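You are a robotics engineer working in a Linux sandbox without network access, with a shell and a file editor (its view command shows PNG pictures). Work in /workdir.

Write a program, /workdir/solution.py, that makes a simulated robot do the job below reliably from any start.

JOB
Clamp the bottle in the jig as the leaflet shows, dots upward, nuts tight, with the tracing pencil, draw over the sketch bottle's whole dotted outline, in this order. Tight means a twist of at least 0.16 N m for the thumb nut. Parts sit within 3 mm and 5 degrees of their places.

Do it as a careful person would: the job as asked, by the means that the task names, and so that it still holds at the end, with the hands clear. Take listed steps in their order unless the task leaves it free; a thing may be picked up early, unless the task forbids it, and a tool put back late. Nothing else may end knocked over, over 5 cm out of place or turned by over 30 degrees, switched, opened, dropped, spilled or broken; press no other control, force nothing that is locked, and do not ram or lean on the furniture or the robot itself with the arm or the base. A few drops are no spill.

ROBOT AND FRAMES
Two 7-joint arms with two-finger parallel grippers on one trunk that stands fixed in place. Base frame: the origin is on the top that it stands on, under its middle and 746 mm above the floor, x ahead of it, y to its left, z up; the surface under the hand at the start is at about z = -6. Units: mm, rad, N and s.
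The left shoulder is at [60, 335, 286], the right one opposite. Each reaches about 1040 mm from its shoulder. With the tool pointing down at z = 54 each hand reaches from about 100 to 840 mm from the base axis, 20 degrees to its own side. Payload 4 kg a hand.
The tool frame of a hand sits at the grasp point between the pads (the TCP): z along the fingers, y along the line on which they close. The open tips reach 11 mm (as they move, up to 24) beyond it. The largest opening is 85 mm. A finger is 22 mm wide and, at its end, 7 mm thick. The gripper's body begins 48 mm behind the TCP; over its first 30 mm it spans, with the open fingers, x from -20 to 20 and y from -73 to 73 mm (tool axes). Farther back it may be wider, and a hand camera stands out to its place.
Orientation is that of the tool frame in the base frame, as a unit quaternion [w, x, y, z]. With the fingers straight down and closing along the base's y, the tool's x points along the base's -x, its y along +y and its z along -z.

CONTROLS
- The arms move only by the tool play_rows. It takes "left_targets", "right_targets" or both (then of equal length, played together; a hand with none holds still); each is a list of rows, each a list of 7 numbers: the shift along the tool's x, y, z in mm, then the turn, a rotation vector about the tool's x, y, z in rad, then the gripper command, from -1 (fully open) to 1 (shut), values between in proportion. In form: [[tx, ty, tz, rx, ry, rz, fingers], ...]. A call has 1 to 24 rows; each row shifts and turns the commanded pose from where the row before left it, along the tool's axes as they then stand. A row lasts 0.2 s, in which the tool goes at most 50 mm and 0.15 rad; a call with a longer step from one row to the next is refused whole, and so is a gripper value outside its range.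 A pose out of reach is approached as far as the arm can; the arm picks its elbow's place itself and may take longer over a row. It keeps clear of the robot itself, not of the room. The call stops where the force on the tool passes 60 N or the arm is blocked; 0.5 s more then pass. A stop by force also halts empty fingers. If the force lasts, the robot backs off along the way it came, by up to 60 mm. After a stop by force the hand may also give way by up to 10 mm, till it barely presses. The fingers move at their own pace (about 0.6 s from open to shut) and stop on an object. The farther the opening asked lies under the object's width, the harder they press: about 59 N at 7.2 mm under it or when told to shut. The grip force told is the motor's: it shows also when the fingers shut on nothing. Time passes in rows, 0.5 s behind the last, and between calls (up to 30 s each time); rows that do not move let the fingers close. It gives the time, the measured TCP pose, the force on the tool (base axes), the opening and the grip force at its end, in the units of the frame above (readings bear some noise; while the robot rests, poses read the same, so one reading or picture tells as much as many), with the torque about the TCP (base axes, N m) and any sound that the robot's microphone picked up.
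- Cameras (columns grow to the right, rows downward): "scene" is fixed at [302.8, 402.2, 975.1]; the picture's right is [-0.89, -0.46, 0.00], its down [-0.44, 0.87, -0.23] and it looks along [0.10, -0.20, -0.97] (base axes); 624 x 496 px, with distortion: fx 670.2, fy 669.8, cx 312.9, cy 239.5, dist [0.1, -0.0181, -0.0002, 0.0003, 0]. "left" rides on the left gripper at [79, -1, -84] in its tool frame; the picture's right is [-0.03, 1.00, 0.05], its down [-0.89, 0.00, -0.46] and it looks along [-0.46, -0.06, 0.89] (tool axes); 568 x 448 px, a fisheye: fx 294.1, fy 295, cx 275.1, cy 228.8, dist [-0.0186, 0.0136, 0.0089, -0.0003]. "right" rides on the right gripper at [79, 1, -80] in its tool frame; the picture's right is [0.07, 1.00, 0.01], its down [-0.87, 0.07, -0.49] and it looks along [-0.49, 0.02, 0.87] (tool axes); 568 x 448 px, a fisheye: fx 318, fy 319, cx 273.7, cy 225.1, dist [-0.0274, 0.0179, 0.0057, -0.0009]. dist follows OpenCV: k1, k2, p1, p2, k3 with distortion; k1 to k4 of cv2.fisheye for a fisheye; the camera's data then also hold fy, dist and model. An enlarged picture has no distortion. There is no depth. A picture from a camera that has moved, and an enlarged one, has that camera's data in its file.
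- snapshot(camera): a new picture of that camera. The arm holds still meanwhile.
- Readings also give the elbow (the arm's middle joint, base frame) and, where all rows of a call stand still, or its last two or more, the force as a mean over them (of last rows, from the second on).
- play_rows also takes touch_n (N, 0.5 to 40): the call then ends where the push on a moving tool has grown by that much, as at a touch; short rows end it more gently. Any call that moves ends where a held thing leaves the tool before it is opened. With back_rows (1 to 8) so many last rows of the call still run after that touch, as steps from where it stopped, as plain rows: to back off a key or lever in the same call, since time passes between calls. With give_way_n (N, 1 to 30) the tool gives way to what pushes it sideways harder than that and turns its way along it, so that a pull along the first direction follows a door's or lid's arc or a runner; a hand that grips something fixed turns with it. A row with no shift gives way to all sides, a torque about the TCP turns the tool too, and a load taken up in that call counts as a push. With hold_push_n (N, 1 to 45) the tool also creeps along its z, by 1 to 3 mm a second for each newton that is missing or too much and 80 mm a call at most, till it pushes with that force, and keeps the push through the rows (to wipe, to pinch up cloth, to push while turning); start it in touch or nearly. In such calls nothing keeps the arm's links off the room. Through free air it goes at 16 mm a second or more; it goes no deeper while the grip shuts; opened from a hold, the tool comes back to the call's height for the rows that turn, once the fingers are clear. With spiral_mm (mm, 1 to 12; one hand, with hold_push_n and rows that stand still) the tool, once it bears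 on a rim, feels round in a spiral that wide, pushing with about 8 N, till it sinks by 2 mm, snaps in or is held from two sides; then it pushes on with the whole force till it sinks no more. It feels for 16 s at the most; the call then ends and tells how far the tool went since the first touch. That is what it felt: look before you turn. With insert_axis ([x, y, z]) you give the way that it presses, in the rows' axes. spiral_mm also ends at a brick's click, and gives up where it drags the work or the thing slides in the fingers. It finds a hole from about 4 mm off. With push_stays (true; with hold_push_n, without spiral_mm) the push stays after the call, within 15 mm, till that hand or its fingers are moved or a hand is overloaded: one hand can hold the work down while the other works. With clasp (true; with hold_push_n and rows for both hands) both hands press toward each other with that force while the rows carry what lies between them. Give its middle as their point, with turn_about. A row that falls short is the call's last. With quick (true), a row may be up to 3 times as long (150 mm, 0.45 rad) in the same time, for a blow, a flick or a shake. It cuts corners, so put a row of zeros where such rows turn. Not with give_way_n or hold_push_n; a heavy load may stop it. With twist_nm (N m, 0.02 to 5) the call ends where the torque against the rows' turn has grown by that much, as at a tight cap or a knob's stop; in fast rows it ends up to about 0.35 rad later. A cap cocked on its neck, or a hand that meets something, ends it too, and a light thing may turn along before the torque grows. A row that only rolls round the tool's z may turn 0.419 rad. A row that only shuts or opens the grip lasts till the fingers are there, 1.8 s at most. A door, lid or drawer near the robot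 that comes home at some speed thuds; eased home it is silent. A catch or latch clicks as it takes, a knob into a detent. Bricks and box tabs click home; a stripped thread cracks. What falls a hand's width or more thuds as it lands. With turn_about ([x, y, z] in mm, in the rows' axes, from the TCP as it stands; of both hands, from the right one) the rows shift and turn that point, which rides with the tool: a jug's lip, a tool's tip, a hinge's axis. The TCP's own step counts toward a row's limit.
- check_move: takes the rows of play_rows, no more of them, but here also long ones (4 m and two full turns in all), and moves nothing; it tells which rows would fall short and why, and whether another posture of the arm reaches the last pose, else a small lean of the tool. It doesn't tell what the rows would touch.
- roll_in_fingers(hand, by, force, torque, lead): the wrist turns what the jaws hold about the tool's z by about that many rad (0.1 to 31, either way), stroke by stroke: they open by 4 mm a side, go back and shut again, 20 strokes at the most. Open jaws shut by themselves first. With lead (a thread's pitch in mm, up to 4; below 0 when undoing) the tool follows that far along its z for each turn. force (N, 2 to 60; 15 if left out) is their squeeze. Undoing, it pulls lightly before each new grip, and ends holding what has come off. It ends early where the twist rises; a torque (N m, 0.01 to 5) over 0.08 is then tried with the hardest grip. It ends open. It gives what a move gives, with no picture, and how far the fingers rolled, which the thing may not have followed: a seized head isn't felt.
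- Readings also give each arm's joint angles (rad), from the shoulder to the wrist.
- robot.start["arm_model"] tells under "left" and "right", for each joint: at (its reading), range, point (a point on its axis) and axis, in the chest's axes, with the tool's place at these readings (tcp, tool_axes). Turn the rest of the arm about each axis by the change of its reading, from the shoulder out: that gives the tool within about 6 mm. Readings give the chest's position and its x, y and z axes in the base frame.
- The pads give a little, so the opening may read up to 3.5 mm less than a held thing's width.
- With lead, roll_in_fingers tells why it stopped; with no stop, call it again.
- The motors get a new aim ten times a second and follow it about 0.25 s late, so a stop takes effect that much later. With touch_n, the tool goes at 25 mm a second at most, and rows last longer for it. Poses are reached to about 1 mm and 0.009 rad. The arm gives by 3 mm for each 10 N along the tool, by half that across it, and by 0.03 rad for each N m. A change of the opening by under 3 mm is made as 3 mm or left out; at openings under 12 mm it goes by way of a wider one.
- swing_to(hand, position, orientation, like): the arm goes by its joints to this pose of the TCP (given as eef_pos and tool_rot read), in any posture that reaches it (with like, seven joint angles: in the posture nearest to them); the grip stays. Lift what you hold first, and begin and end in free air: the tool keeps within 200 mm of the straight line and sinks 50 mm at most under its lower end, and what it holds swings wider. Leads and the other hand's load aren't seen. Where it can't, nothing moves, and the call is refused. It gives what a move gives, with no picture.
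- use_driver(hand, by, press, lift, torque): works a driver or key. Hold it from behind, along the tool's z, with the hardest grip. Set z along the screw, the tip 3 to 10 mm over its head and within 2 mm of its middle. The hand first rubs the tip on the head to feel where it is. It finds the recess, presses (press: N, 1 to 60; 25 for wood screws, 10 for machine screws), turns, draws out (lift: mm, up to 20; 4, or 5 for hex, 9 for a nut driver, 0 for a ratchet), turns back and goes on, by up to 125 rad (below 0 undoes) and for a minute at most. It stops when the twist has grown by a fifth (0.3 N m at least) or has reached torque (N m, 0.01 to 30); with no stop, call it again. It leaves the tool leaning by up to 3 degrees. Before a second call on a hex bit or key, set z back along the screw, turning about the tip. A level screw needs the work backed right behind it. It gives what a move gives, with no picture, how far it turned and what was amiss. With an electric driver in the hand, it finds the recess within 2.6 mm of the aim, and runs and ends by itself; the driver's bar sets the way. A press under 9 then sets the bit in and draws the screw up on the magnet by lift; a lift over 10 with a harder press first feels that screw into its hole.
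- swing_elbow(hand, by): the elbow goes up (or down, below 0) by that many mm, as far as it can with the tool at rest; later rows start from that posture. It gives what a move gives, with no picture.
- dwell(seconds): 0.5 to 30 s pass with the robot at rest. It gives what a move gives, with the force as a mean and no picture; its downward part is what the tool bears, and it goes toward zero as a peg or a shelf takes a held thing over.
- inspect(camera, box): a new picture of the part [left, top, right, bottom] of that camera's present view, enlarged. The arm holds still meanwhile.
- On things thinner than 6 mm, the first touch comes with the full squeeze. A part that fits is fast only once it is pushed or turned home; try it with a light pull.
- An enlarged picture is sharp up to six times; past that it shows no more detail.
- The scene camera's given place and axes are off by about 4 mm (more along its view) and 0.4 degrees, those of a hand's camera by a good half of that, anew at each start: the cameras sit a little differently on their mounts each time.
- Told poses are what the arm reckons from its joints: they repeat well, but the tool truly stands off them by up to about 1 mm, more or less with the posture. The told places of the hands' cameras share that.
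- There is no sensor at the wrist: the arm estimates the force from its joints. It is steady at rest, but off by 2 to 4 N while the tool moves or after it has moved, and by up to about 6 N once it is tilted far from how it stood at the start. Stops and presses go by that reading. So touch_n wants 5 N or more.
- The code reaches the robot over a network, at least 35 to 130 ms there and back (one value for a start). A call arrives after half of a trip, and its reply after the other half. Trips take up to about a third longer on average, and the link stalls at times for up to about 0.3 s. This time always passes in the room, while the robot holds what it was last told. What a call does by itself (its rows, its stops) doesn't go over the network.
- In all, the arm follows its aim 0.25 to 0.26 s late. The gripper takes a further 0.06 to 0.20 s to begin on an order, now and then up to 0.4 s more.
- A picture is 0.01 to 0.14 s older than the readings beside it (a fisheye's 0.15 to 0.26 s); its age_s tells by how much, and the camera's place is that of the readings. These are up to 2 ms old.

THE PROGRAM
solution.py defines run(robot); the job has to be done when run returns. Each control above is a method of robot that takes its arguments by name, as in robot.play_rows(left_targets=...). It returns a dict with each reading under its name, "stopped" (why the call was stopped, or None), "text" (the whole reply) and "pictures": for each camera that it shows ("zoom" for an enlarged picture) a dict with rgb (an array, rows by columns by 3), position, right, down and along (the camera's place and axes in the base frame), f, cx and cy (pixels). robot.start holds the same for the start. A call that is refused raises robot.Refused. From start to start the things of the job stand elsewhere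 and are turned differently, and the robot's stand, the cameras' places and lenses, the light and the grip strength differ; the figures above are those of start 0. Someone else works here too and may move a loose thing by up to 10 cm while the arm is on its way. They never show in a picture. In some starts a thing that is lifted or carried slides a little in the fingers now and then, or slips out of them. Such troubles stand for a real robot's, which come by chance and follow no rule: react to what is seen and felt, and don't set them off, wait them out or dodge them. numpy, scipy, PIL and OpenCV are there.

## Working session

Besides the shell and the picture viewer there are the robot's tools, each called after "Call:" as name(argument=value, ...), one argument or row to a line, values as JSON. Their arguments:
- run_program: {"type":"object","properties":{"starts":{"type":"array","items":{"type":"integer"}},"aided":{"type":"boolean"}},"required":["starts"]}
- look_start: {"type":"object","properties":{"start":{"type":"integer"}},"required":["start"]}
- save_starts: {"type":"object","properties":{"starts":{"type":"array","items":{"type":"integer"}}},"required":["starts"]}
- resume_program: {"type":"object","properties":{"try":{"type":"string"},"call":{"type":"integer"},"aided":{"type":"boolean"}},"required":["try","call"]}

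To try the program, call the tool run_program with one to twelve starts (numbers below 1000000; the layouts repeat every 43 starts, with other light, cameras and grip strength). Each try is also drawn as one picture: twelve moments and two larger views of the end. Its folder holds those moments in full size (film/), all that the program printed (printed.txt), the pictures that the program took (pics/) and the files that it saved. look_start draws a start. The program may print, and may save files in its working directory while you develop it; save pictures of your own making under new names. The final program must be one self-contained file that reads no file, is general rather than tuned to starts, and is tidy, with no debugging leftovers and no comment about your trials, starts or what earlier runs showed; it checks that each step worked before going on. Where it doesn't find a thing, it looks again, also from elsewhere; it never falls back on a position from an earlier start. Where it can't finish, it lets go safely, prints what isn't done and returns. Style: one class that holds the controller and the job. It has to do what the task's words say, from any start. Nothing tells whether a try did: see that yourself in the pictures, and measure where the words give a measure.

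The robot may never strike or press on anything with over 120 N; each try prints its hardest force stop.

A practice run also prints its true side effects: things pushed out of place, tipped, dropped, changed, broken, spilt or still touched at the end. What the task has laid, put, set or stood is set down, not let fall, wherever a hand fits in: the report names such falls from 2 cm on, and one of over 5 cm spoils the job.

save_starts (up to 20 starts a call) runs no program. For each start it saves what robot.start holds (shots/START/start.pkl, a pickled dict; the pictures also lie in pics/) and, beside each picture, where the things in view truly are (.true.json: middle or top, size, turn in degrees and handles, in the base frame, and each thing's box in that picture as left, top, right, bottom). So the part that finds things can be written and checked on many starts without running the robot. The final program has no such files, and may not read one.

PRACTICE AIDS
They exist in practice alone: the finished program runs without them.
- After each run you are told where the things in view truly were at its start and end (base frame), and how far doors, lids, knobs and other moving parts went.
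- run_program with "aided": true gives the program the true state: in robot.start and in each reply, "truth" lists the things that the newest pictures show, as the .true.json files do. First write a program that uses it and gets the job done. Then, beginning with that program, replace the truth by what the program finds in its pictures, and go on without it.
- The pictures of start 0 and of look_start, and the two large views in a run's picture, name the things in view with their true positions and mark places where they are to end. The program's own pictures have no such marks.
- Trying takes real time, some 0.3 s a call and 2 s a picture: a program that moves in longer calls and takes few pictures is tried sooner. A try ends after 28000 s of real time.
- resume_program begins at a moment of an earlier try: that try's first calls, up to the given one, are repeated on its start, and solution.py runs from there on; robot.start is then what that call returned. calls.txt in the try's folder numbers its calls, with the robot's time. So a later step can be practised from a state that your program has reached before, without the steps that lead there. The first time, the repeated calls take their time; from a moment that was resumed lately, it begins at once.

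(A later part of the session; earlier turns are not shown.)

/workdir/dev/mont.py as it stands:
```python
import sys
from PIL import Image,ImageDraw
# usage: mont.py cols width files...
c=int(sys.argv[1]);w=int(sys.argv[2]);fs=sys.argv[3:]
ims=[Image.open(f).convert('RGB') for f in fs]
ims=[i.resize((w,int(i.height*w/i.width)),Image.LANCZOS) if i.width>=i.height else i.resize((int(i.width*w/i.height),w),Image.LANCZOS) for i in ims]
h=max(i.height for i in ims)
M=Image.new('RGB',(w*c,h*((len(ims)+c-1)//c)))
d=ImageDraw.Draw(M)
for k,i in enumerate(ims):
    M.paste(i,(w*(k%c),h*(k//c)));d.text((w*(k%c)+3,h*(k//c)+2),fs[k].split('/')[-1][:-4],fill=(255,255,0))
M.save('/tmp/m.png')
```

Call:
run_program(
  starts=[475,477,480,483,484,488,492,502,503,504,511,513],
)

```text
start 475: the program ran to its end; ended at 2051 s after 1819 calls; force stops 0; side effects: none; picture: runs/046_start475/film.png
truly, at the start (base frame, mm): jig base middle [181.0, -77.0, 44.0], turned 112.0 degrees; belly chock middle [300.0, 180.0, 9.0], turned -136.0 degrees; neck chock middle [95.0, 203.0, 14.0], turned 164.0 degrees; sketch bottle middle [246.0, -376.0, 33.0], turned -76.0 degrees; clamp bar middle [201.0, -287.0, 6.0], turned 68.0 degrees; thumb nut middle [373.0, -10.0, 1.0], turned -155.0 degrees; thumb nut middle [467.0, 212.0, 1.0], turned -130.0 degrees; tracing pencil middle [385.0, -206.0, 62.0], turned -172.0 degrees; sketching leaflet middle [559.0, -27.0, 119.0], turned -101.0 degrees; art brush middle [672.0, -610.0, 122.0], turned 28.0 degrees; art brush middle [684.0, -617.0, 124.0], turned 31.0 degrees; pencil block middle [385.0, -206.0, 17.0], turned -62.0 degrees; art brush middle [685.0, -635.0, 124.0], turned -17.0 degrees; art brush middle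 [678.0, -645.0, 124.0], turned -49.0 degrees; bottle rest middle [255.0, -374.0, 11.0], turned -166.0 degrees; sketching brush holder middle [664.0, -629.0, 71.0], turned -67.0 degrees
truly, at the end (base frame, mm): jig base middle [187.0, -77.0, 44.0], turned 93.0 degrees; belly chock middle [185.0, -34.0, 29.0], turned -87.0 degrees; neck chock middle [191.0, -142.0, 34.0], turned -87.0 degrees; sketch bottle middle [187.0, -78.0, 54.0], turned -177.0 degrees; clamp bar middle [191.0, -143.0, 66.0], turned 93.0 degrees; thumb nut middle [154.0, -144.0, 85.0], turned -52.0 degrees; thumb nut middle [228.0, -140.0, 85.0], turned -27.0 degrees; tracing pencil middle [384.0, -207.0, 62.0], turned -3.0 degrees; pencil block middle [384.0, -207.0, 17.0], turned -62.0 degrees; bottle rest middle [255.0, -374.0, 11.0], turned -166.0 degrees
The bottle is clamped, its outline is traced and the pencil is back in its block.

start 477: the program ran to its end; ended at 1710 s after 1525 calls; force stops 0; side effects: none; picture: runs/046_start477/film.png
truly, at the start (base frame, mm): jig base middle [300.0, -229.0, 43.0], turned -50.0 degrees; belly chock middle [193.0, -16.0, 8.0], turned 140.0 degrees; neck chock middle [283.0, -490.0, 13.0], turned -13.0 degrees; sketch bottle middle [543.0, -465.0, 31.0], turned -28.0 degrees; clamp bar middle [384.0, -137.0, 5.0], turned -35.0 degrees; thumb nut middle [132.0, -286.0, 0.0], turned -106.0 degrees; thumb nut middle [146.0, -105.0, 0.0], turned 34.0 degrees; tracing pencil middle [458.0, -319.0, 61.0], turned 120.0 degrees; sketching leaflet middle [547.0, -2.0, 121.0], turned -56.0 degrees; bottle rest middle [547.0, -456.0, 10.0], turned -118.0 degrees; pencil block middle [458.0, -319.0, 16.0], turned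 -58.0 degrees
truly, at the end (base frame, mm): jig base middle [301.0, -231.0, 43.0], turned -50.0 degrees; belly chock middle [329.0, -265.0, 28.0], turned 130.0 degrees; neck chock middle [259.0, -182.0, 33.0], turned 130.0 degrees; sketch bottle middle [301.0, -232.0, 52.0], turned 40.0 degrees; clamp bar middle [259.0, -181.0, 65.0], turned -50.0 degrees; thumb nut middle [231.0, -206.0, 84.0], turned -143.0 degrees; thumb nut middle [287.0, -158.0, 84.0], turned -41.0 degrees; tracing pencil middle [458.0, -320.0, 61.0], turned -142.0 degrees; pencil block middle [458.0, -320.0, 16.0], turned -58.0 degrees; bottle rest middle [547.0, -456.0, 10.0], turned -118.0 degrees; sketching leaflet middle [547.0, -2.0, 121.0], turned -56.0 degrees
The bottle is clamped, its outline is traced and the pencil is back in its block.

start 480: the program ran to its end; ended at 2345 s after 1975 calls; force stops 0; side effects: none; picture: runs/046_start480/film.png
truly, at the start (base frame, mm): jig base middle [272.0, -250.0, 46.0], turned -166.0 degrees; belly chock middle [495.0, -453.0, 11.0], turned 120.0 degrees; neck chock middle [84.0, -73.0, 16.0], turned -90.0 degrees; sketch bottle middle [290.0, -584.0, 35.0], turned -98.0 degrees; clamp bar middle [215.0, 2.0, 8.0], turned 56.0 degrees; thumb nut middle [386.0, -67.0, 3.0], turned 2.0 degrees; thumb nut middle [307.0, -45.0, 3.0], turned 122.0 degrees; tracing pencil middle [319.0, -395.0, 64.0], turned 57.0 degrees; sketching leaflet middle [554.0, -109.0, 139.0], turned -83.0 degrees; bottle rest middle [299.0, -585.0, 13.0], turned 172.0 degrees; pencil block middle [319.0, -395.0, 19.0], turned -68.0 degrees; art brush middle [649.0, -817.0, 131.0], turned 25.0 degrees; acrylic tub middle [763.0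, -606.0, 31.0], turned -100.0 degrees; art brush middle [661.0, -844.0, 133.0], turned -20.0 degrees; art brush middle [652.0, -854.0, 133.0], turned -52.0 degrees; sketching brush holder middle [639.0, -836.0, 77.0], turned -70.0 degrees
truly, at the end (base frame, mm): jig base middle [273.0, -246.0, 46.0], turned 173.0 degrees; belly chock middle [229.0, -240.0, 31.0], turned 173.0 degrees; neck chock middle [338.0, -254.0, 36.0], turned 173.0 degrees; sketch bottle middle [272.0, -246.0, 56.0], turned -97.0 degrees; clamp bar middle [338.0, -254.0, 68.0], turned -7.0 degrees; thumb nut middle [342.0, -218.0, 87.0], turned 148.0 degrees; thumb nut middle [333.0, -291.0, 87.0], turned -87.0 degrees; tracing pencil middle [319.0, -394.0, 64.0], turned 119.0 degrees; pencil block middle [319.0, -394.0, 19.0], turned -68.0 degrees; sketching leaflet middle [554.0, -109.0, 139.0], turned -83.0 degrees; bottle rest middle [299.0, -584.0, 13.0], turned 172.0 degrees
The bottle is clamped, its outline is traced and the pencil is back in its block.

start 483: the program ran to its end; ended at 2155 s after 1801 calls; force stops 0; side effects: none; picture: runs/046_start483/film.png
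truly, at the start (base frame, mm): jig base middle [373.0, -267.0, 42.0], turned -163.0 degrees; belly chock middle [300.0, 54.0, 7.0], turned 32.0 degrees; neck chock middle [427.0, -438.0, 12.0], turned -17.0 degrees; sketch bottle middle [581.0, -445.0, 31.0], turned -35.0 degrees; clamp bar middle [44.0, -189.0, 4.0], turned -13.0 degrees; thumb nut middle [401.0, -98.0, -1.0], turned 96.0 degrees; thumb nut middle [142.0, 30.0, -1.0], turned 10.0 degrees; tracing pencil middle [560.0, -282.0, 60.0], turned -172.0 degrees; sketching leaflet middle [572.0, -20.0, 117.0], turned -41.0 degrees; pencil block middle [560.0, -282.0, 15.0], turned -56.0 degrees; bottle rest middle [586.0, -437.0, 9.0], turned -125.0 degrees
truly, at the end (base frame, mm): jig base middle [371.0, -264.0, 42.0], turned 175.0 degrees; belly chock middle [328.0, -260.0, 27.0], turned 175.0 degrees; neck chock middle [436.0, -270.0, 32.0], turned 175.0 degrees; sketch bottle middle [371.0, -264.0, 52.0], turned -96.0 degrees; clamp bar middle [436.0, -270.0, 64.0], turned -5.0 degrees; thumb nut middle [433.0, -307.0, 83.0], turned -82.0 degrees; thumb nut middle [439.0, -233.0, 83.0], turned -144.0 degrees; tracing pencil middle [559.0, -283.0, 60.0], turned -76.0 degrees; pencil block middle [559.0, -282.0, 15.0], turned -56.0 degrees; sketching leaflet middle [572.0, -20.0, 117.0], turned -41.0 degrees; bottle rest middle [586.0, -437.0, 9.0], turned -125.0 degrees
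The bottle is clamped, its outline is traced and the pencil is back in its block.

start 484: the program ran to its end; ended at 2125 s after 1818 calls; force stops 0; side effects: none; picture: runs/046_start484/film.png
truly, at the start (base frame, mm): jig base middle [298.0, -322.0, 47.0], turned -177.0 degrees; belly chock middle [367.0, -96.0, 12.0], turned -124.0 degrees; neck chock middle [230.0, -102.0, 17.0], turned -45.0 degrees; sketch bottle middle [484.0, -491.0, 36.0], turned -10.0 degrees; clamp bar middle [616.0, -551.0, 9.0], turned -44.0 degrees; thumb nut middle [394.0, -173.0, 4.0], turned -39.0 degrees; thumb nut middle [210.0, 13.0, 4.0], turned 112.0 degrees; tracing pencil middle [531.0, -248.0, 65.0], turned -109.0 degrees; sketching leaflet middle [547.0, -54.0, 133.0], turned -42.0 degrees; bottle rest middle [485.0, -482.0, 14.0], turned -100.0 degrees; pencil block middle [531.0, -248.0, 20.0], turned -69.0 degrees
truly, at the end (base frame, mm): jig base middle [298.0, -318.0, 47.0], turned 162.0 degrees; belly chock middle [256.0, -304.0, 32.0], turned 162.0 degrees; neck chock middle [359.0, -339.0, 37.0], turned 162.0 degrees; sketch bottle middle [297.0, -318.0, 57.0], turned -109.0 degrees; clamp bar middle [360.0, -338.0, 69.0], turned 162.0 degrees; thumb nut middle [348.0, -373.0, 88.0], turned 129.0 degrees; thumb nut middle [371.0, -303.0, 88.0], turned -49.0 degrees; tracing pencil middle [531.0, -248.0, 65.0], turned -46.0 degrees; pencil block middle [530.0, -248.0, 20.0], turned -69.0 degrees; sketching leaflet middle [547.0, -54.0, 133.0], turned -42.0 degrees; bottle rest middle [485.0, -482.0, 14.0], turned -100.0 degrees
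The bottle is clamped, its outline is traced and the pencil is back in its block.

start 488: the program ran to its end; ended at 3124 s after 2715 calls; force stops 0; side effects: none; picture: runs/046_start488/film.png
truly, at the start (base frame, mm): jig base middle [203.0, 215.0, 42.0], turned -101.0 degrees; belly chock middle [211.0, 383.0, 7.0], turned -117.0 degrees; neck chock middle [19.0, 134.0, 12.0], turned 17.0 degrees; sketch bottle middle [176.0, -55.0, 30.0], turned -99.0 degrees; clamp bar middle [235.0, 480.0, 4.0], turned 12.0 degrees; thumb nut middle [280.0, 145.0, -1.0], turned -137.0 degrees; thumb nut middle [350.0, 265.0, -1.0], turned -172.0 degrees; tracing pencil middle [346.0, 63.0, 60.0], turned -101.0 degrees; pencil block middle [346.0, 63.0, 15.0], turned -74.0 degrees; sketching leaflet middle [533.0, 230.0, 135.0], turned -91.0 degrees; bottle rest middle [185.0, -57.0, 9.0], turned 171.0 degrees
truly, at the end (base frame, mm): jig base middle [215.0, 176.0, 42.0], turned -123.0 degrees; belly chock middle [191.0, 139.0, 27.0], turned -123.0 degrees; neck chock middle [250.0, 231.0, 32.0], turned -123.0 degrees; sketch bottle middle [215.0, 176.0, 51.0], turned -33.0 degrees; clamp bar middle [251.0, 231.0, 64.0], turned -123.0 degrees; thumb nut middle [281.0, 211.0, 83.0], turned -178.0 degrees; thumb nut middle [219.0, 250.0, 83.0], turned -20.0 degrees; tracing pencil middle [345.0, 64.0, 60.0], turned 145.0 degrees; art brush middle [538.0, -463.0, 115.0], turned -108.0 degrees; art brush middle [550.0, -464.0, 115.0], turned -76.0 degrees; art brush middle [564.0, -441.0, 113.0], turned -31.0 degrees; art brush middle [564.0, -453.0, 115.0], turned -28.0 degrees; sketching brush holder middle [545.0, -443.0, 65.0],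 turned -126.0 degrees; pencil block middle [346.0, 65.0, 15.0], turned -74.0 degrees; bottle rest middle [185.0, -56.0, 9.0], turned 171.0 degrees; acrylic tub middle [595.0, -351.0, 30.0], turned -136.0 degrees
The bottle is clamped, its outline is traced and the pencil is back in its block.

start 492: the program ran to its end; ended at 2184 s after 1909 calls; force stops 0; side effects: none; picture: runs/046_start492/film.png
truly, at the start (base frame, mm): jig base middle [274.0, -366.0, 48.0], turned 148.0 degrees; belly chock middle [630.0, -269.0, 13.0], turned 45.0 degrees; neck chock middle [401.0, -136.0, 18.0], turned -75.0 degrees; sketch bottle middle [545.0, -549.0, 36.0], turned -21.0 degrees; clamp bar middle [118.0, -4.0, 10.0], turned 121.0 degrees; thumb nut middle [435.0, -224.0, 5.0], turned -140.0 degrees; thumb nut middle [172.0, -105.0, 5.0], turned -18.0 degrees; tracing pencil middle [509.0, -417.0, 66.0], turned 78.0 degrees; sketching leaflet middle [602.0, -3.0, 135.0], turned -35.0 degrees; pencil block middle [509.0, -417.0, 21.0], turned -63.0 degrees; bottle rest middle [548.0, -540.0, 15.0], turned -111.0 degrees
truly, at the end (base frame, mm): jig base middle [274.0, -368.0, 48.0], turned 148.0 degrees; belly chock middle [237.0, -345.0, 33.0], turned -32.0 degrees; neck chock middle [329.0, -403.0, 37.0], turned 148.0 degrees; sketch bottle middle [274.0, -368.0, 57.0], turned -122.0 degrees; clamp bar middle [329.0, -403.0, 69.0], turned -32.0 degrees; thumb nut middle [349.0, -371.0, 88.0], turned 50.0 degrees; thumb nut middle [309.0, -434.0, 88.0], turned 173.0 degrees; tracing pencil middle [508.0, -418.0, 66.0], turned 77.0 degrees; pencil block middle [508.0, -417.0, 21.0], turned -63.0 degrees
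The bottle is clamped, its outline is traced and the pencil is back in its block.

start 502: the program ran to its end; ended at 2690 s after 2155 calls; force stops 0; side effects: none; picture: runs/046_start502/film.png
truly, at the start (base frame, mm): jig base middle [335.0, 8.0, 44.0], turned 96.0 degrees; belly chock middle [483.0, -70.0, 9.0], turned 144.0 degrees; neck chock middle [97.0, -211.0, 14.0], turned 115.0 degrees; sketch bottle middle [778.0, -113.0, 33.0], turned 12.0 degrees; clamp bar middle [392.0, -244.0, 6.0], turned 62.0 degrees; thumb nut middle [481.0, 73.0, 1.0], turned 157.0 degrees; thumb nut middle [154.0, -27.0, 1.0], turned 92.0 degrees; tracing pencil middle [609.0, -37.0, 62.0], turned 51.0 degrees; sketching leaflet middle [480.0, 282.0, 136.0], turned 7.0 degrees; pencil block middle [609.0, -37.0, 17.0], turned 10.0 degrees; bottle rest middle [777.0, -103.0, 11.0], turned -78.0 degrees
truly, at the end (base frame, mm): jig base middle [334.0, 10.0, 44.0], turned 96.0 degrees; belly chock middle [329.0, 54.0, 29.0], turned -84.0 degrees; neck chock middle [341.0, -55.0, 34.0], turned -84.0 degrees; sketch bottle middle [334.0, 11.0, 54.0], turned -174.0 degrees; clamp bar middle [341.0, -55.0, 66.0], turned 96.0 degrees; thumb nut middle [304.0, -59.0, 85.0], turned -117.0 degrees; thumb nut middle [378.0, -51.0, 85.0], turned 171.0 degrees; tracing pencil middle [610.0, -34.0, 62.0], turned -13.0 degrees; pencil block middle [609.0, -34.0, 17.0], turned 10.0 degrees; sketching leaflet middle [480.0, 282.0, 136.0], turned 7.0 degrees
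The bottle is clamped, its outline is traced and the pencil is back in its block.

start 503: the program ran to its end; ended at 2031 s after 1758 calls; force stops 0; side effects: none; picture: runs/046_start503/film.png
truly, at the start (base frame, mm): jig base middle [323.0, -329.0, 50.0], turned 19.0 degrees; belly chock middle [79.0, -142.0, 15.0], turned -59.0 degrees; neck chock middle [256.0, -104.0, 20.0], turned -81.0 degrees; sketch bottle middle [534.0, -527.0, 39.0], turned -20.0 degrees; clamp bar middle [404.0, -195.0, 12.0], turned 69.0 degrees; thumb nut middle [173.0, -229.0, 7.0], turned -53.0 degrees; thumb nut middle [244.0, 35.0, 7.0], turned -43.0 degrees; tracing pencil middle [564.0, -304.0, 68.0], turned 10.0 degrees; bottle rest middle [537.0, -518.0, 17.0], turned -110.0 degrees; sketching leaflet middle [567.0, -16.0, 125.0], turned -45.0 degrees; pencil block middle [564.0, -304.0, 23.0], turned -33.0 degrees
truly, at the end (base frame, mm): jig base middle [328.0, -332.0, 50.0], turned 16.0 degrees; belly chock middle [371.0, -320.0, 35.0], turned -164.0 degrees; neck chock middle [266.0, -350.0, 40.0], turned -164.0 degrees; sketch bottle middle [329.0, -332.0, 59.0], turned 106.0 degrees; clamp bar middle [266.0, -350.0, 72.0], turned 16.0 degrees; thumb nut middle [256.0, -314.0, 91.0], turned -51.0 degrees; thumb nut middle [276.0, -385.0, 91.0], turned -138.0 degrees; tracing pencil middle [563.0, -306.0, 68.0], turned 105.0 degrees; pencil block middle [563.0, -305.0, 23.0], turned -33.0 degrees; bottle rest middle [537.0, -518.0, 17.0], turned -110.0 degrees; sketching leaflet middle [567.0, -16.0, 125.0], turned -45.0 degrees
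The bottle is clamped, its outline is traced and the pencil is back in its block.

start 504: the program ran to its end; ended at 2423 s after 2074 calls; force stops 0; side effects: none; picture: runs/046_start504/film.png
truly, at the start (base frame, mm): jig base middle [172.0, 151.0, 40.0], turned -86.0 degrees; belly chock middle [266.0, 300.0, 5.0], turned -7.0 degrees; neck chock middle [336.0, 38.0, 10.0], turned -30.0 degrees; sketch bottle middle [126.0, -187.0, 29.0], turned -73.0 degrees; clamp bar middle [52.0, 159.0, 2.0], turned 146.0 degrees; thumb nut middle [286.0, 384.0, -3.0], turned 128.0 degrees; thumb nut middle [317.0, 152.0, -3.0], turned 59.0 degrees; tracing pencil middle [152.0, -48.0, 58.0], turned -12.0 degrees; sketching leaflet middle [502.0, 133.0, 115.0], turned -91.0 degrees; pencil block middle [152.0, -48.0, 13.0], turned -104.0 degrees; bottle rest middle [135.0, -184.0, 7.0], turned -163.0 degrees; acrylic tub middle [656.0, -260.0, 27.0], turned -165.0 degrees
truly, at the end (base frame, mm): jig base middle [206.0, 133.0, 40.0], turned -85.0 degrees; belly chock middle [210.0, 89.0, 25.0], turned -85.0 degrees; neck chock middle [201.0, 198.0, 30.0], turned -85.0 degrees; sketch bottle middle [206.0, 133.0, 50.0], turned 4.0 degrees; clamp bar middle [200.0, 199.0, 62.0], turned -85.0 degrees; thumb nut middle [164.0, 195.0, 81.0], turned 108.0 degrees; thumb nut middle [237.0, 201.0, 81.0], turned -23.0 degrees; tracing pencil middle [151.0, -47.0, 58.0], turned -132.0 degrees; art brush middle [490.0, -461.0, 119.0], turned -97.0 degrees; art brush middle [502.0, -460.0, 119.0], turned -64.0 degrees; art brush middle [514.0, -447.0, 119.0], turned -17.0 degrees; art brush middle [512.0, -433.0, 117.0], turned -20.0 degrees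; sketching brush holder middle [493.0, -440.0, 67.0], turned -115.0 degrees; pencil block middle [151.0, -47.0, 13.0], turned -104.0 degrees; acrylic tub middle [637.0, -525.0, 27.0], turned -60.0 degrees; acrylic tub middle [650.0, -428.0, 27.0], turned -154.0 degrees
The bottle is clamped, its outline is traced and the pencil is back in its block.

start 511: the program ran to its end; ended at 1930 s after 1658 calls; force stops 0; side effects: none; picture: runs/046_start511/film.png
truly, at the start (base frame, mm): jig base middle [444.0, -239.0, 46.0], turned 50.0 degrees; belly chock middle [280.0, -185.0, 11.0], turned -51.0 degrees; neck chock middle [220.0, -329.0, 16.0], turned -82.0 degrees; sketch bottle middle [516.0, -527.0, 35.0], turned -54.0 degrees; clamp bar middle [486.0, -405.0, 8.0], turned -89.0 degrees; thumb nut middle [106.0, -145.0, 3.0], turned 159.0 degrees; thumb nut middle [157.0, -91.0, 3.0], turned 15.0 degrees; tracing pencil middle [564.0, -337.0, 64.0], turned -87.0 degrees; sketching leaflet middle [576.0, -26.0, 128.0], turned -37.0 degrees; bottle rest middle [524.0, -522.0, 13.0], turned -144.0 degrees; pencil block middle [564.0, -337.0, 19.0], turned -41.0 degrees
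truly, at the end (base frame, mm): jig base middle [441.0, -237.0, 46.0], turned 70.0 degrees; belly chock middle [455.0, -195.0, 31.0], turned -110.0 degrees; neck chock middle [419.0, -298.0, 36.0], turned 70.0 degrees; sketch bottle middle [441.0, -236.0, 56.0], turned 160.0 degrees; clamp bar middle [419.0, -299.0, 68.0], turned 70.0 degrees; thumb nut middle [454.0, -311.0, 87.0], turned -150.0 degrees; thumb nut middle [384.0, -286.0, 87.0], turned 64.0 degrees; tracing pencil middle [563.0, -337.0, 64.0], turned 121.0 degrees; sketching leaflet middle [576.0, -26.0, 128.0], turned -37.0 degrees; pencil block middle [563.0, -337.0, 19.0], turned -41.0 degrees; bottle rest middle [524.0, -522.0, 13.0], turned -144.0 degrees
The bottle is clamped, its outline is traced and the pencil is back in its block.

start 513: the program ran to its end; ended at 2868 s after 2103 calls; force stops 0; side effects: none; picture: runs/046_start513/film.png
truly, at the start (base frame, mm): jig base middle [280.0, -289.0, 46.0], turned 180.0 degrees; belly chock middle [306.0, -96.0, 11.0], turned 113.0 degrees; neck chock middle [171.0, -146.0, 16.0], turned -88.0 degrees; sketch bottle middle [602.0, -428.0, 35.0], turned -18.0 degrees; clamp bar middle [437.0, -376.0, 8.0], turned -58.0 degrees; thumb nut middle [264.0, 4.0, 3.0], turned -160.0 degrees; thumb nut middle [429.0, -131.0, 3.0], turned 58.0 degrees; tracing pencil middle [475.0, -210.0, 64.0], turned -170.0 degrees; sketching leaflet middle [573.0, -19.0, 126.0], turned -47.0 degrees; pencil block middle [475.0, -210.0, 19.0], turned -45.0 degrees; bottle rest middle [605.0, -419.0, 13.0], turned -108.0 degrees
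truly, at the end (base frame, mm): jig base middle [314.0, -287.0, 46.0], turned 158.0 degrees; belly chock middle [273.0, -270.0, 31.0], turned -22.0 degrees; neck chock middle [374.0, -312.0, 36.0], turned 158.0 degrees; sketch bottle middle [313.0, -287.0, 56.0], turned -113.0 degrees; clamp bar middle [375.0, -312.0, 68.0], turned 158.0 degrees; thumb nut middle [388.0, -278.0, 87.0], turned 29.0 degrees; thumb nut middle [360.0, -346.0, 87.0], turned 177.0 degrees; tracing pencil middle [474.0, -211.0, 64.0], turned -177.0 degrees; pencil block middle [474.0, -211.0, 19.0], turned -45.0 degrees; sketching leaflet middle [573.0, -19.0, 126.0], turned -47.0 degrees; bottle rest middle [604.0, -419.0, 13.0], turned -108.0 degrees
The bottle is clamped, its outline is traced and the pencil is back in its block.
```

```bash
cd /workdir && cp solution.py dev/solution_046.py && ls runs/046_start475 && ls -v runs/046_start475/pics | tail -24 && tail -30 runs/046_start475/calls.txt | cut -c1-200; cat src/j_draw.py
```

```text
calls.txt
film
film.png
pics
printed.txt
solution.py
1804_zoom.json
1804_zoom.png
1820_zoom.json
1820_zoom.png
1821_zoom.json
1821_zoom.png
1853_zoom.json
1853_zoom.png
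1855_zoom.json
1855_zoom.png
1879_zoom.json
1879_zoom.png
1881_zoom.json
1881_zoom.png
1883_zoom.json
1883_zoom.png
1888_zoom.json
1888_zoom.png
1890_zoom.json
1890_zoom.png
1891_zoom.json
1891_zoom.png
1892_zoom.json
1892_zoom.png
1790 2022.1 s play_rows
1791 2023.2 s dwell
1792 2023.9 s play_rows
1793 2024.7 s play_rows
1794 2025.7 s dwell
1795 2026.5 s play_rows
1796 2027.2 s play_rows
1797 2028.3 s dwell
1798 2029.0 s play_rows
1799 2029.8 s play_rows
1800 2032.5 s play_rows
1801 2033.5 s play_rows
1802 2034.6 s play_rows
1803 2036.2 s play_rows
1804 2037.4 s dwell
1805 2037.5 s inspect
1806 2038.8 s dwell
1807 2038.8 s inspect
1808 2040.2 s dwell
1809 2040.2 s inspect
1810 2043.1 s play_rows
1811 2044.5 s play_rows
1812 2045.5 s dwell
1813 2046.8 s dwell
1814 2046.8 s inspect
1815 2048.2 s dwell
1816 2048.3 s inspect
1817 2048.4 s inspect
1818 2048.7 s inspect
1819 2050.7 s play_rows

    # ------------------------------------------------------------ the bottle's dots

    def dots_view(self, hand):
        corners = on_bottle(np.array(list(itertools.product((-3, 64), (-28, 0, 28)))))
        view = self.enlarge(hand, carried(self.poses[BOTTLE], corners), 5)
        if view is None:
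            raise Trouble("the bottle is out of sight")
        self.note("skin", view["file"])
        return view

    def study_bottle(self):
        """Measures the bottle in the jig, with its frame turned to the dots; gives their spots, or None if not all show."""
        for _ in range(3):
            self.poses[BOTTLE] = self.poses[JIG] @ shift(z=BOTTLE_IN_JIG)
            hand = self.look_down_on(carried(self.poses[BOTTLE], (25, 0, BELLY_RADIUS)))
            if self.watch(hand, JIG) and self.sight(hand, BOTTLE):
                break
        else:
            raise Trouble("the bottle isn't seen in the jig")
        skin = unrolled(self.dots_view(hand), self.poses[BOTTLE])
        self.keep_skin(skin)
        spots = blue_dots(skin)
        dots = closed_loop(spots) if 5 < len(spots) < 120 else spots[:0]
        around = dots[:, 1].mean() if len(dots) > 5 else 2 * BELLY_RADIUS
        self.poses[BOTTLE] = self.poses[BOTTLE] @ turn(-around / BELLY_RADIUS * X)
        self.note("bottle", len(dots), self.bottle_offsets()[0].round(1), np.degrees(self.bottle_offsets()[1]).round(1))
        whole = len(dots) > 30 and norm(dots - np.roll(dots, 1, 0)).max() < 10
        return dots - [0, around] if whole else None

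    def bottle_offsets(self):
        """How far the bottle lies short of the end stop, and how far its dots are turned from the top."""
        pose = inverse(self.poses[JIG]) @ self.poses[BOTTLE]
        return STOP_X - BOTTLE_BODY[-1][0] - pose[0, 3], rotation_vector(pose)[0]

    def align_bottle(self, short=1.2, askew=0.04):
        """Turns the dots up and slides the bottle to the end stop, unless it lies that well; gives the dots' spots."""
        for _ in range(14):
            dots = self.study_bottle()
            offset, roll = self.bottle_offsets()
            if dots is not None and offset < short and abs(roll) < askew:
                return dots
            short, askew = min(short + 0.3, 2.5), min(askew + 0.01, 0.075)
            self.turn_bottle(offset + 1.2, -roll)
        raise Trouble("the bottle doesn't lie with its dots upward")

    def turn_bottle(self, slide, roll):
        around, first, options = self.kit_spheres(without=[JIG, *self.fitted]), level(self.poses[BOTTLE]), []
        for hand, (cost, grip, _), most in itertools.product(HANDS, SHAPES[BOTTLE]["grips"], (0.8, 0.4, 0.2)):
            last = first @ shift(x=slide) @ turn(np.clip(roll, -most, most) * X)
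            if abs(grip[0, 3] - 12) < 5 and abs((last @ grip)[2, 1]) < 0.42:
                margin = min(self.approach_margin(hand, pose @ grip, 66, around, 60) for pose in (first, last))
                cost += 3 * (hand != self.busy) + 50 * max(0, abs(roll) - most) + 1000 * (margin < 0)
                options.append((margin - cost - self.doubt(hand, first @ grip), hand, first @ grip, last @ grip))
        merit, hand, start, goal = max(options, key=lambda option: option[0])
        if merit < -500:
            raise Trouble("the bottle is out of reach")
        self.set_fingers(hand, 66)
        self.travel(hand, shift(z=35) @ slid_up(start))
        if any(self.feel(hand, pose) > 3 for pose in (slid_up(start), start)):
            raise Trouble("something is in the way of the bottle")
        self.settle(hand, start)
        self.set_fingers(hand, SHAPES[BOTTLE]["width"] - 3)
        self.move(hand, goal, 2, 0.04, pressing=True, touch_n=15)
        self.release(hand, 66)

    # ------------------------------------------------------------ drawing

    def tip(self, hand):
        """Where the pencil's tip is, in the bottle's frame."""
        return (inverse(self.poses[BOTTLE]) @ self.tool(hand) @ self.held[hand][1])[:3, 3]

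    def tip_to(self, hand, point):
        """The tool pose that brings the pencil's tip to a point in the bottle's frame."""
        now = (self.aims[hand] @ self.held[hand][1])[:3, 3]
        return shift(*(carried(self.poses[BOTTLE], point) - now)) @ self.aims[hand]

    def find_tip(self, hand, point):
        """Holds the pencil before a point of the bottle, and notes how it has swivelled in the fingers."""
        in_hand, eye = self.held[hand][1], self.mounts[hand][:3, 3]
        self.move(hand, self.tip_to(hand, point) @ shift(*18 * unit(eye - in_hand[:3, 3])), 15)
        self.rest()
        self.check_hold(hand)
        view = self.enlarge(hand, (self.tool(hand) @ in_hand)[:3, 3], 11)
        pixel = lead_tip(view, view["tool"] @ in_hand)
        self.note("tip", view["file"], pixel)
        if pixel is None:
            raise Trouble("the pencil's tip isn't seen")
        pivot = carried(in_hand, PENCIL_PIVOT * Z)
        axes = pivot - eye - np.outer(np.arange(140, 210, 0.1), sight_lines(view, pixel) @ view["tool"][:3, :3])
        swivel = np.cross(in_hand[:3, 2], unit(axes[np.abs(norm(axes) - PENCIL_PIVOT).argmin()]))
        self.held[hand] = PENCIL, nudged(in_hand, shift(*pivot), np.append(0 * Z, swivel))

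    def register(self, hand, dots):
        """Finds from pictures where the dots and the pencil's tip are; gives how far off they were."""
        bottle, tip = self.poses[BOTTLE], self.held[hand][1][:3, 3]
        ends = on_bottle(np.array([(dots[:, 0].min(), 0), (dots[:, 0].max(), 0)]))
        self.find_tip(hand, ends[(carried(bottle, ends) @ self.aims[hand][:3, 0]).argmin()])
        view = self.dots_view(hand)
        pose = follow_dots(view, bottle, dots)
        if pose is None:
            raise Trouble("the dots aren't where they were")
        self.poses[BOTTLE], self.skin = pose, unrolled(view, pose)
        change = carried(pose - bottle, ends) - self.aims[hand][:3, :3] @ (self.held[hand][1][:3, 3] - tip)
        self.note("register", change.ravel(), self.held[hand][1][:3, 3], np.multiply(self.bottle_offsets(), [1, 57.3]))
        return norm(change[:, :2]).max()

    def touch_down(self, hand, spot, height):
        """Lowers the pencil onto a spot, from a height that covers all doubt; gives the force read in the air.

        The touch also tells how far the tip is from the camera.
        """
        outward = outward_at(spot)
        self.move(hand, self.tip_to(hand, on_bottle(spot) + (height + 3) * outward), 15)
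        self.move(hand, self.tip_to(hand, on_bottle(spot) + height * outward))
        up, forces = self.poses[BOTTLE][:3, :3] @ outward, [self.force(hand)]
        for _ in range(int(5 * height + 8)):
            self.move(hand, shift(*-0.4 * up) @ self.aims[hand], pressing=True)
            self.check_hold(hand)
            forces.append(self.force(hand))
            idle = np.median(forces[-10:-2] or forces[:1], axis=0)
            if min((forces[-2:] - idle) @ up) > 1.6:
                self.note("touch", np.round(forces @ up, 1), skin_height(self.tip(hand)).round(1))
                sight = unit((self.held[hand][1] - self.mounts[hand])[:3, 3])
                deeper = skin_height(self.tip(hand)) / -(up @ self.aims[hand][:3, :3] @ sight)
                self.held[hand] = PENCIL, shift(*deeper * sight) @ self.held[hand][1]
                return idle
        raise Trouble("the pencil doesn't touch the bottle")

    def trace(self, hand, path):
        """Draws along a path of close spots till it ends or the tip sticks; gives the spots on which the tip has rested.

        The arm is springy and the tip drags behind its aim, so each step pulls the tip toward a spot a little ahead.
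        """
        bottle, idle = self.poses[BOTTLE], self.touch_down(hand, path[0], 2.0)
        axis = (inverse(bottle) @ self.aims[hand] @ self.held[hand][1])[:3, 2]
        give = SIDE_GIVE * np.eye(3) + (END_GIVE - SIDE_GIVE) * np.outer(axis, axis)
        push, drag, felt, left, marks = 0.8 * PENCIL_PUSH, 0.6 * PENCIL_PUSH, [PENCIL_PUSH], [np.inf] * 4, []
        while True:
            tip = self.tip(hand)
            marks += [spot_under(tip)] if np.mean(felt[-2:]) > 0.7 else []
            path = path[norm(path[:30] - spot_under(tip)).argmin():]
            left.append(len(path))
            if len(path) <= 9 or left[-5] - len(path) < 4 or felt[-1] > 15 or norm(tip - on_bottle(path[0])) > 3:
                break
            outward = outward_at(path[8])
            goal = on_bottle(path[8]) + skin_height(tip) * outward
            onward = unit(goal - tip)
            if self.move(hand, self.tip_to(hand, goal + give @ (drag * onward - push * outward)), 1.2, pressing=True):
                break
            felt.append((self.force(hand) - idle) @ bottle[:3, :3] @ outward)
            push = np.clip(push + 0.35 * np.clip(PENCIL_PUSH - felt[-1], -3, 3), 0, 9)
            drag = np.clip(drag + 0.4 * (goal - self.tip(hand)) @ onward / SIDE_GIVE, 0, 6)
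        self.note("trace", len(path), skin_height(tip).round(1), np.round(felt, 1), norm(np.diff(marks, axis=0)).round(1))
        self.move(hand, self.tip_to(hand, self.tip(hand) + 5 * outward_at(path[0])))
        self.rise(hand, 12)
        return marks

    def trace_outline(self, hand, dots):
        """Goes over the outline, once the bottle lies still, and again wherever the marks are sparse.

        A stroke counts only if neither the pencil nor the bottle has shifted meanwhile. Where the line is seen to
        come out beside the tip's way, the next strokes make up for that. On the bottle's sides the round tip bears
        with its inner flank, so the strokes are spread a little from the first.
        """
        loop = evenly([*dots, dots[0]], 0.25)
        self.register(hand, dots)
        self.touch_down(hand, loop[loop[:, 0].argmin()], 6)
        self.rise(hand, 16)
        for _ in range(6):
            if self.register(hand, dots) < 0.6:
                break
            self.rest(12)
        rounds = [(0.6, 1), (0.6, 1), (1.5, 1), (1.5, -1), (1.7, -1), (1.7, 1), (2.0, -1)]
        strokes = sorted(downhill_strokes(loop), key=lambda stroke: abs(loop[stroke[-1] % len(loop), 1]))
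        earlier, marks, offsets, spread = self.marks, np.zeros((0, 2)), [], np.array([1, 1.025])
        for (within, sense), stroke in itertools.product(rounds, strokes):
            stroke, step = stroke[::sense], sense * np.sign(stroke[1] - stroke[0])
            due = stroke[cdist(loop[stroke % len(loop)], self.marks).min(1, initial=np.inf) > within]
            if len(due):
                path, before = loop[np.arange(due[0] - 4 * step, due[-1] + 11 * step, step) % len(loop)], self.skin
                fresh = self.trace(hand, (path - line_drift(offsets, path)) * spread) / spread
                if self.register(hand, dots) < 1.6:
                    marks, offsets = np.vstack([marks, fresh]), [*offsets, *line_offsets(before, self.skin, fresh)]
                    self.marks = np.vstack([earlier, marks + line_drift(offsets, marks)])
                self.note("marks", within, sense, len(due), len(offsets), norm(line_drift(offsets, loop)).max().round(1), (cdist(loop, self.marks).min(1, initial=9) > 1.5).sum())
        if cdist(loop, self.marks).min(1, initial=np.inf).max() > 2.2:
            raise Trouble("a part of the outline isn't drawn over")

    def plan_drawing(self, holds):
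        """The best way to draw with the pencil while the other hand takes one of the holds, and to take it for that."""
        best = dict(merit=-np.inf)
        for hand in [self.holder(PENCIL)] if self.holder(PENCIL) else HANDS:
            plan = self.plan_seat(PENCIL, hands=[hand])
            if plan["merit"] > best["merit"]:
                drawing = self.plan_with_hold(hand, self.slants(hand, plan["grip"]), holds)
                both = {**plan, **drawing, "merit": plan["merit"] + drawing["merit"] - 30}
                best = max(best, both, key=lambda option: option["merit"])
        return best

    def draw(self):
        """Traces the dotted outline with the pencil, while the other hand keeps the bottle from rolling.

        A grip keeps the bottle stiller than a press does, so the jig is shifted if that makes room for one.
        """
        grips = gripping_holds()
        presses = [(cost + 40, pose, width) for cost, pose, width in pressing_holds(BOTTLE_SPOTS[1:])]
        self.put_pencil_back()
        if not self.spoilt and "hand" not in self.plan_drawing(grips):
            self.shift_jig(partial(self.plan_drawing, grips))
        dots = self.align_bottle()
        plan = self.fetch(PENCIL, partial(self.plan_drawing, grips + presses))
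        hand = plan["hand"]
        self.note("draw", hand, plan["merit"], plan["poses"][0][:3, 2], plan["holds"][0][1][:3, 2], plan["holds"][0][1][:3, 3], plan["holds"][0][2])
        self.go_to_work(plan, plan["poses"][-1])
        with self.holding(other(hand), plan["holds"]):
            try:
                self.trace_outline(hand, dots)
            except Trouble:
                if hand in self.held:
                    self.rise(hand, 16)
                    self.register(hand, dots)
                raise
            finally:
                self.rise(hand, 15, 8)
                self.move(hand, self.poses[JIG] @ plan["poses"][-1], 10)

    def look_at_tip(self, hand):
        plan = self.plan(PENCIL, None, [], *self.seats(PENCIL), [JIG, *self.fitted])
        if "hand" in plan:
            self.travel(hand, shift(z=35) @ plan["place"] @ plan["grip"])
            self.find_tip(hand, on_bottle(np.array([33.0, 0.0])))

    def put_pencil_back(self):
        """Stands the pencil in its block, wherever it is."""
        for _ in range(8):
            if PENCIL in self.lost:
                self.search(PENCIL)
            if self.riders(PENCIL):
                return
            hand, plan = self.holder(PENCIL), self.plan_relay(PENCIL)
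            if "hand" not in plan:
                break
            if not hand:
                self.take(PENCIL, plan)
                continue
            seat = inverse(self.poses[PENCIL_BLOCK]) @ plan["place"] @ plan["grip"]
            self.travel(hand, within_reach(self.arms[hand], shift(z=65) @ self.poses[PENCIL_BLOCK] @ seat))
            if self.watch(hand, PENCIL_BLOCK):
                goal = self.poses[PENCIL_BLOCK] @ seat
                self.feel(hand, shift(z=39) @ goal, 6)
                self.settle(hand, shift(z=39) @ goal)
                if self.feel(hand, goal, 6) < 14:
                    self.let_go(hand, 85)
                    self.watch(hand, PENCIL)
                else:
                    self.rise(hand, 45)
                    self.look_at_tip(hand)
        raise Trouble("the pencil doesn't go into its block")
```

```bash
cd /workdir && cut -c1-170 /tmp/kin0_ctx14.txt; echo; cut -c1-170 /tmp/kin2_ctx14.txt
```

```text
0/0 sim 722 cpu 91 r23/9/B r23/9/B r13 true 99 worst 7 
1/0 sim 822 cpu 154 r19/9/B r21/9/B r-1 true 15 worst -3 
2/0 sim 897 cpu 502 l-2/5/P r18/9/B r-1 true 13 worst -6 shift jig base -1
3/0 sim 786 cpu 246 l19/9/B l23/9/B l10 true 25 worst -1 
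4/0 sim 776 cpu 511 l23/9/B l23/9/B l13 true 99 worst 4 relay first thumb nut -inf shift jig base 5
5/0 sim 808 cpu 172 l23/9/B l2/9/B r-0 true (7, 'tight', 'grip_nut', '[ 20 -70 -69]', '[-62 -21 -86]') worst -11 relay clamp bar -7 l>U[ 228 -366]
6/0 sim 900 cpu 316 l14/9/B l14/9/B l14 PAST true 18 worst -2 
7/0 sim 921 cpu 193 r17/9/B l17/9/B r6 true 99 worst (-3, 'fitting the ', 'trunk', 'mount>bring_over>feel>move') relay belly chock 27 r>U[291 115] shift jig base -13
8/0 sim 810 cpu 122 r8/9/B l23/9/B r-17 true 13 worst -5 
9/0 sim 773 cpu 80 r17/9/B r23/9/B r14 true 99 worst 1 
10/0 sim 944 cpu 155 r17/5/B l20/9/B r-1 true 10 worst -6 shift jig base -4
11/0 sim 779 cpu 190 r2/9/B l5/9/B r-7 true 17 worst -10 shift jig base -16
12/0 sim 856 cpu 94 r-15/3/B r23/9/B r5 true 30 worst -6 
13/0 sim 847 cpu 96 l22/9/B l14/9/B l-0 true 8 worst -12 relay clamp bar 3 l>U[139 165]
14/0 sim 794 cpu 78 r25/9/B r23/9/B l14 true 99 worst 3 
15/0 sim 996 cpu 331 r-17/5/P r-15/5/B PAST l-2 true 8 worst -5 shift jig base -31 [tightsecond thumb nut: urn the second thumb nut]
16/0 sim 805 cpu 88 l23/9/B l28/9/B l7 true 99 worst 6 
17/0 sim 789 cpu 129 l16/9/B r17/9/B r-1 true 18 worst -7 relay clamp bar 16 l>U[ 286 -139]
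18/0 sim 782 cpu 92 l23/9/B l28/9/B l10 true 99 worst 3 
19/0 sim 916 cpu 283 r18/5/B r4/9/B r-7 true (7, 'tight', 'grip_nut', '[ 20 -70 -69]', '[-62 -21 -86]') worst -10 
20/0 sim 951 cpu 213 l22/9/B PAST r19/5/B l11 PAST true 99 worst 1 
21/0 sim 903 cpu 196 r23/9/B r17/9/B l-1 PAST true 8 worst -12 
22/0 sim 732 cpu 130 r7/9/B r28/9/B r4 true 99 worst 1 
23/0 sim 860 cpu 87 l17/9/B l23/9/B l-6 true 20 worst -6 
24/0 sim 744 cpu 151 l23/9/B l23/9/B l13 true 99 worst 5 
25/0 sim 793 cpu 418 l16/9/B r17/9/B l-9 true 11 worst -18 
26/0 sim 805 cpu 166 l17/9/B l23/9/B l-0 true 17 worst -4 
27/0 sim 789 cpu 518 l23/9/B l8/5/B r1 true 9 worst -7 
28/0 sim 743 cpu 159 r12/5/B r23/9/B r13 true 99 worst 4 
29/0 sim 845 cpu 296 l8/9/B l23/9/B l-6 true 12 worst -11 REACH(findifinding the kit roll) shift jig base -12
30/0 sim 781 cpu 321 l0/5/P r6/9/B r1 true 14 worst -7 
31/0 sim 1046 cpu 548 r-11/5/B PAST r-10/3/P PAST l15 true 25 worst -2 shift jig base -26 [tightsecond thumb nut: urn the second thumb nut]
32/0 sim 801 cpu 132 l20/9/B r19/9/B r-0 true (6, 'traci', 'trace_outline', '[ 20 -38 -21]', '[-62 -21 -86]') worst (-21, 'tightening t', 'arm', 'one>attempt>screw>move')
33/0 sim 759 cpu 251 l23/9/B l23/9/B r1 true 9 worst -7 
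34/0 sim 745 cpu 81 l21/9/B l23/9/B l8 true 11 worst -3 
35/0 sim 843 cpu 189 r12/5/B r22/9/B r4 true 11 worst -2 
36/0 sim 855 cpu 103 l27/9/B r-5/5/P l6 true 29 worst -8 
37/0 sim 732 cpu 73 r23/9/B r23/9/B r14 true 99 worst 3 
38/0 sim 821 cpu 244 r14/5/B r24/9/B r-2 true 13 worst -4 shift jig base -2
39/0 sim 779 cpu 291 r4/9/B r24/9/B r-2 true 13 worst -4 
40/0 sim 892 cpu 348 r13/5/B l17/9/B r-7 true 19 worst (-3, 'fitting the ', 'trunk', 'mount>bring_over>feel>move') shift jig base -16
41/0 sim 947 cpu 304 r23/9/B l23/9/B r-22 PAST true 14 worst -8 
42/0 sim 794 cpu 64 l19/9/B l23/9/B l4 true 25 worst -6 

0/2 sim 740 cpu 117 r23/9/B r23/9/B r13 true 99 worst 5 
1/2 sim 822 cpu 150 r19/9/B r21/9/B r-1 true 15 worst -3 
2/2 sim 899 cpu 491 l-2/5/P r18/9/B r-1 true 13 worst -6 shift jig base -1
3/2 sim 872 cpu 310 l21/9/B l12/5/B l2 true 24 worst -3 
4/2 sim 789 cpu 499 l23/9/B l23/9/B l13 true 99 worst 4 relay first thumb nut -inf shift jig base -18
5/2 sim 811 cpu 166 l23/9/B l2/9/B r-1 true (7, 'tight', 'grip_nut', '[ 20 -70 -69]', '[-62 -21 -86]') worst -11 relay clamp bar -7 l>U[ 247 -387]
6/2 sim 924 cpu 329 l14/9/B l14/9/B l14 PAST true 18 worst -2 
7/2 sim 905 cpu 116 r22/9/B r16/9/B r-13 true 12 worst -9 
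8/2 sim 802 cpu 104 r17/9/B r17/9/B r-19 true 9 worst -9 
9/2 sim 799 cpu 91 r22/9/B r23/9/B r15 true 99 worst 1 
10/2 sim 955 cpu 202 r15/9/B l17/9/B r-3 true 9 worst -8 shift jig base -22
11/2 sim 780 cpu 223 r2/9/B l5/9/B r-7 true 17 worst -10 shift jig base -16
12/2 sim 741 cpu 75 l12/9/B r23/9/B l-5 true (6, 'traci', 'trace_outline', '[ 20  23 -18]', '[-62  21 -86]') worst -8 
13/2 sim 810 cpu 89 l23/9/B l22/9/B l4 true 99 worst 1 
14/2 sim 778 cpu 78 r25/9/B r23/9/B l14 true 99 worst 3 
15/2 sim 987 cpu 510 r-23/5/P PAST r-15/5/B l-11 true 9 worst (-5, 'tightening t', 'trunk', 'travel>travel>drive>advance') relay neck chock 23 r>U[ 309 -178] shift jig ba
16/2 sim 803 cpu 93 r28/9/B r28/9/B l7 true 99 worst 6 
17/2 sim 811 cpu 130 l16/9/B r17/9/B r-1 true 18 worst -7 relay clamp bar 16 l>U[304  20]
18/2 sim 750 cpu 95 l28/9/B l28/9/B l1 true 99 worst 5 
19/2 sim 919 cpu 284 r18/5/B r4/9/B r-7 true (7, 'tight', 'grip_nut', '[ 20 -70 -69]', '[-62 -21 -86]') worst -10 
20/2 sim 779 cpu 197 l17/9/B PAST l17/9/B l15 true 99 worst 1 
21/2 sim 899 cpu 173 l16/9/B r17/9/B l-9 PAST true 11 worst -13 
22/2 sim 745 cpu 174 r7/9/B r28/9/B r4 true 99 worst 1 
23/2 sim 861 cpu 104 l17/9/B l23/9/B l-6 true 20 worst -6 
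24/2 sim 738 cpu 317 l23/9/B l23/9/B l10 true 17 worst 0 
25/2 sim 799 cpu 512 l16/9/B r17/9/B l-9 true 11 worst -18 
26/2 sim 805 cpu 211 l17/9/B l23/9/B l-11 true 16 worst -7 
27/2 sim 757 cpu 277 l23/9/B l8/5/B r1 true 9 worst -7 
28/2 sim 882 cpu 122 r-23/3/B r22/9/B l-4 true 11 worst -8 
29/2 sim 880 cpu 314 r12/9/B l23/9/B r-3 true 20 worst -3 REACH(findifinding the kit roll) shift jig base -6
30/2 sim 783 cpu 321 l0/5/P r6/9/B r1 true 14 worst -7 
31/2 sim 1055 cpu 516 r-11/5/B PAST r-10/3/P PAST l15 true 25 worst -2 shift jig base -26 [tightsecond thumb nut: urn the second thumb nut]
32/2 sim 819 cpu 141 l22/9/B l23/9/B r1 true 35 worst -11 
33/2 sim 777 cpu 274 l23/9/B l19/9/B r1 true 9 worst -7 
34/2 sim 740 cpu 68 l18/9/B l23/9/B l11 true 17 worst -2 
35/2 sim 846 cpu 201 r12/5/B r22/9/B r4 true 11 worst -2 
36/2 sim 867 cpu 116 l27/9/B r-5/5/P l6 true 29 worst -8 
37/2 sim 734 cpu 77 r23/9/B r23/9/B r14 true 99 worst 3 
38/2 sim 815 cpu 225 r14/5/B r24/9/B r-2 true 13 worst -4 shift jig base -2
39/2 sim 861 cpu 345 l-5/5/P r26/9/B r-9 true (6, 'traci', 'trace_outline', '[ 20 -33 -19]', '[-62 -21 -86]') worst -5 
40/2 sim 891 cpu 278 r-10/9/B r4/9/P r-55 PRESS true 99 worst 1 shift jig base -inf
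41/2 sim 933 cpu 186 l17/9/B l16/9/B r-15 PAST true 21 worst -7 
42/2 sim 780 cpu 35 l20/9/B l23/9/B l4 true 25 worst -2 
```

```bash
cd /workdir; ls -l --time-style=full-iso /tmp/solution_046.py /tmp/kin0_ctx14.txt /tmp/kin2_ctx14.txt runs/046_start*/printed.txt runs/045_start*/printed.txt | cut -c25-; ls -lv --time-style=full-iso runs/046_start475/pics | sed -n '2p;100p;$p'
```

```text
   3337 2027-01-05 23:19:47.710237830 +0000 /tmp/kin0_ctx14.txt
   3285 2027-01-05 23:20:40.166239747 +0000 /tmp/kin2_ctx14.txt
 134632 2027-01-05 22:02:48.024825241 +0000 /tmp/solution_046.py
     82 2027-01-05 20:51:02.317617719 +0000 runs/045_start406/printed.txt
     82 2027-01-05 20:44:27.345603283 +0000 runs/045_start409/printed.txt
     82 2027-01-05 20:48:58.469613192 +0000 runs/045_start416/printed.txt
     82 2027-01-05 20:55:09.081626738 +0000 runs/045_start417/printed.txt
     82 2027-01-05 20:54:02.185624293 +0000 runs/045_start418/printed.txt
     82 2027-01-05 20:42:36.673599238 +0000 runs/045_start420/printed.txt
     82 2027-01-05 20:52:54.061621803 +0000 runs/045_start425/printed.txt
     82 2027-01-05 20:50:36.549616777 +0000 runs/045_start426/printed.txt
     82 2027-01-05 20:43:48.401601859 +0000 runs/045_start429/printed.txt
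     82 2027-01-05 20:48:11.633611480 +0000 runs/045_start432/printed.txt
     82 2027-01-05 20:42:08.857598221 +0000 runs/045_start434/printed.txt
     82 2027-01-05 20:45:07.993604768 +0000 runs/045_start441/printed.txt
     82 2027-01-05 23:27:29.126254695 +0000 runs/046_start475/printed.txt
     82 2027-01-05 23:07:40.122211237 +0000 runs/046_start477/printed.txt
     82 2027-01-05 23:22:26.154243621 +0000 runs/046_start480/printed.txt
     82 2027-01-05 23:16:37.834230890 +0000 runs/046_start483/printed.txt
     82 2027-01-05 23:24:37.582248425 +0000 runs/046_start484/printed.txt
     82 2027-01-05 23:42:13.670287024 +0000 runs/046_start488/printed.txt
     82 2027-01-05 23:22:13.566243161 +0000 runs/046_start492/printed.txt
     82 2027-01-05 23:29:48.662259795 +0000 runs/046_start502/printed.txt
     82 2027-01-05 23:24:24.922247962 +0000 runs/046_start503/printed.txt
     82 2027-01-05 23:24:29.774248139 +0000 runs/046_start504/printed.txt
     82 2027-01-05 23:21:13.134240952 +0000 runs/046_start511/printed.txt
     82 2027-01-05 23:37:08.698275877 +0000 runs/046_start513/printed.txt
-rw-r--r-- 1 agent agent    269 1970-01-01 00:00:00.000000000 +0000 000_left.json
-rw-r--r-- 1 agent agent    200 1970-01-01 00:00:00.000000000 +0000 377_zoom.json
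-rw-r--r-- 1 agent agent 395820 1970-01-01 00:00:00.000000000 +0000 1892_zoom.png
```

```bash
cd /workdir/dev && export OMP_NUM_THREADS=1 && python3 mont.py 3 620 $(for s in 475 477 480 483 484 488; do ls -v ../runs/046_start$s/pics/*_zoom.png | tail -1; done) && cp /tmp/m.png /tmp/m_a.png && python3 mont.py 3 620 $(for s in 492 502 503 504 511 513; do ls -v ../runs/046_start$s/pics/*_zoom.png | tail -1; done) && cp /tmp/m.png /tmp/m_b.png
```

```text
(no output)
```

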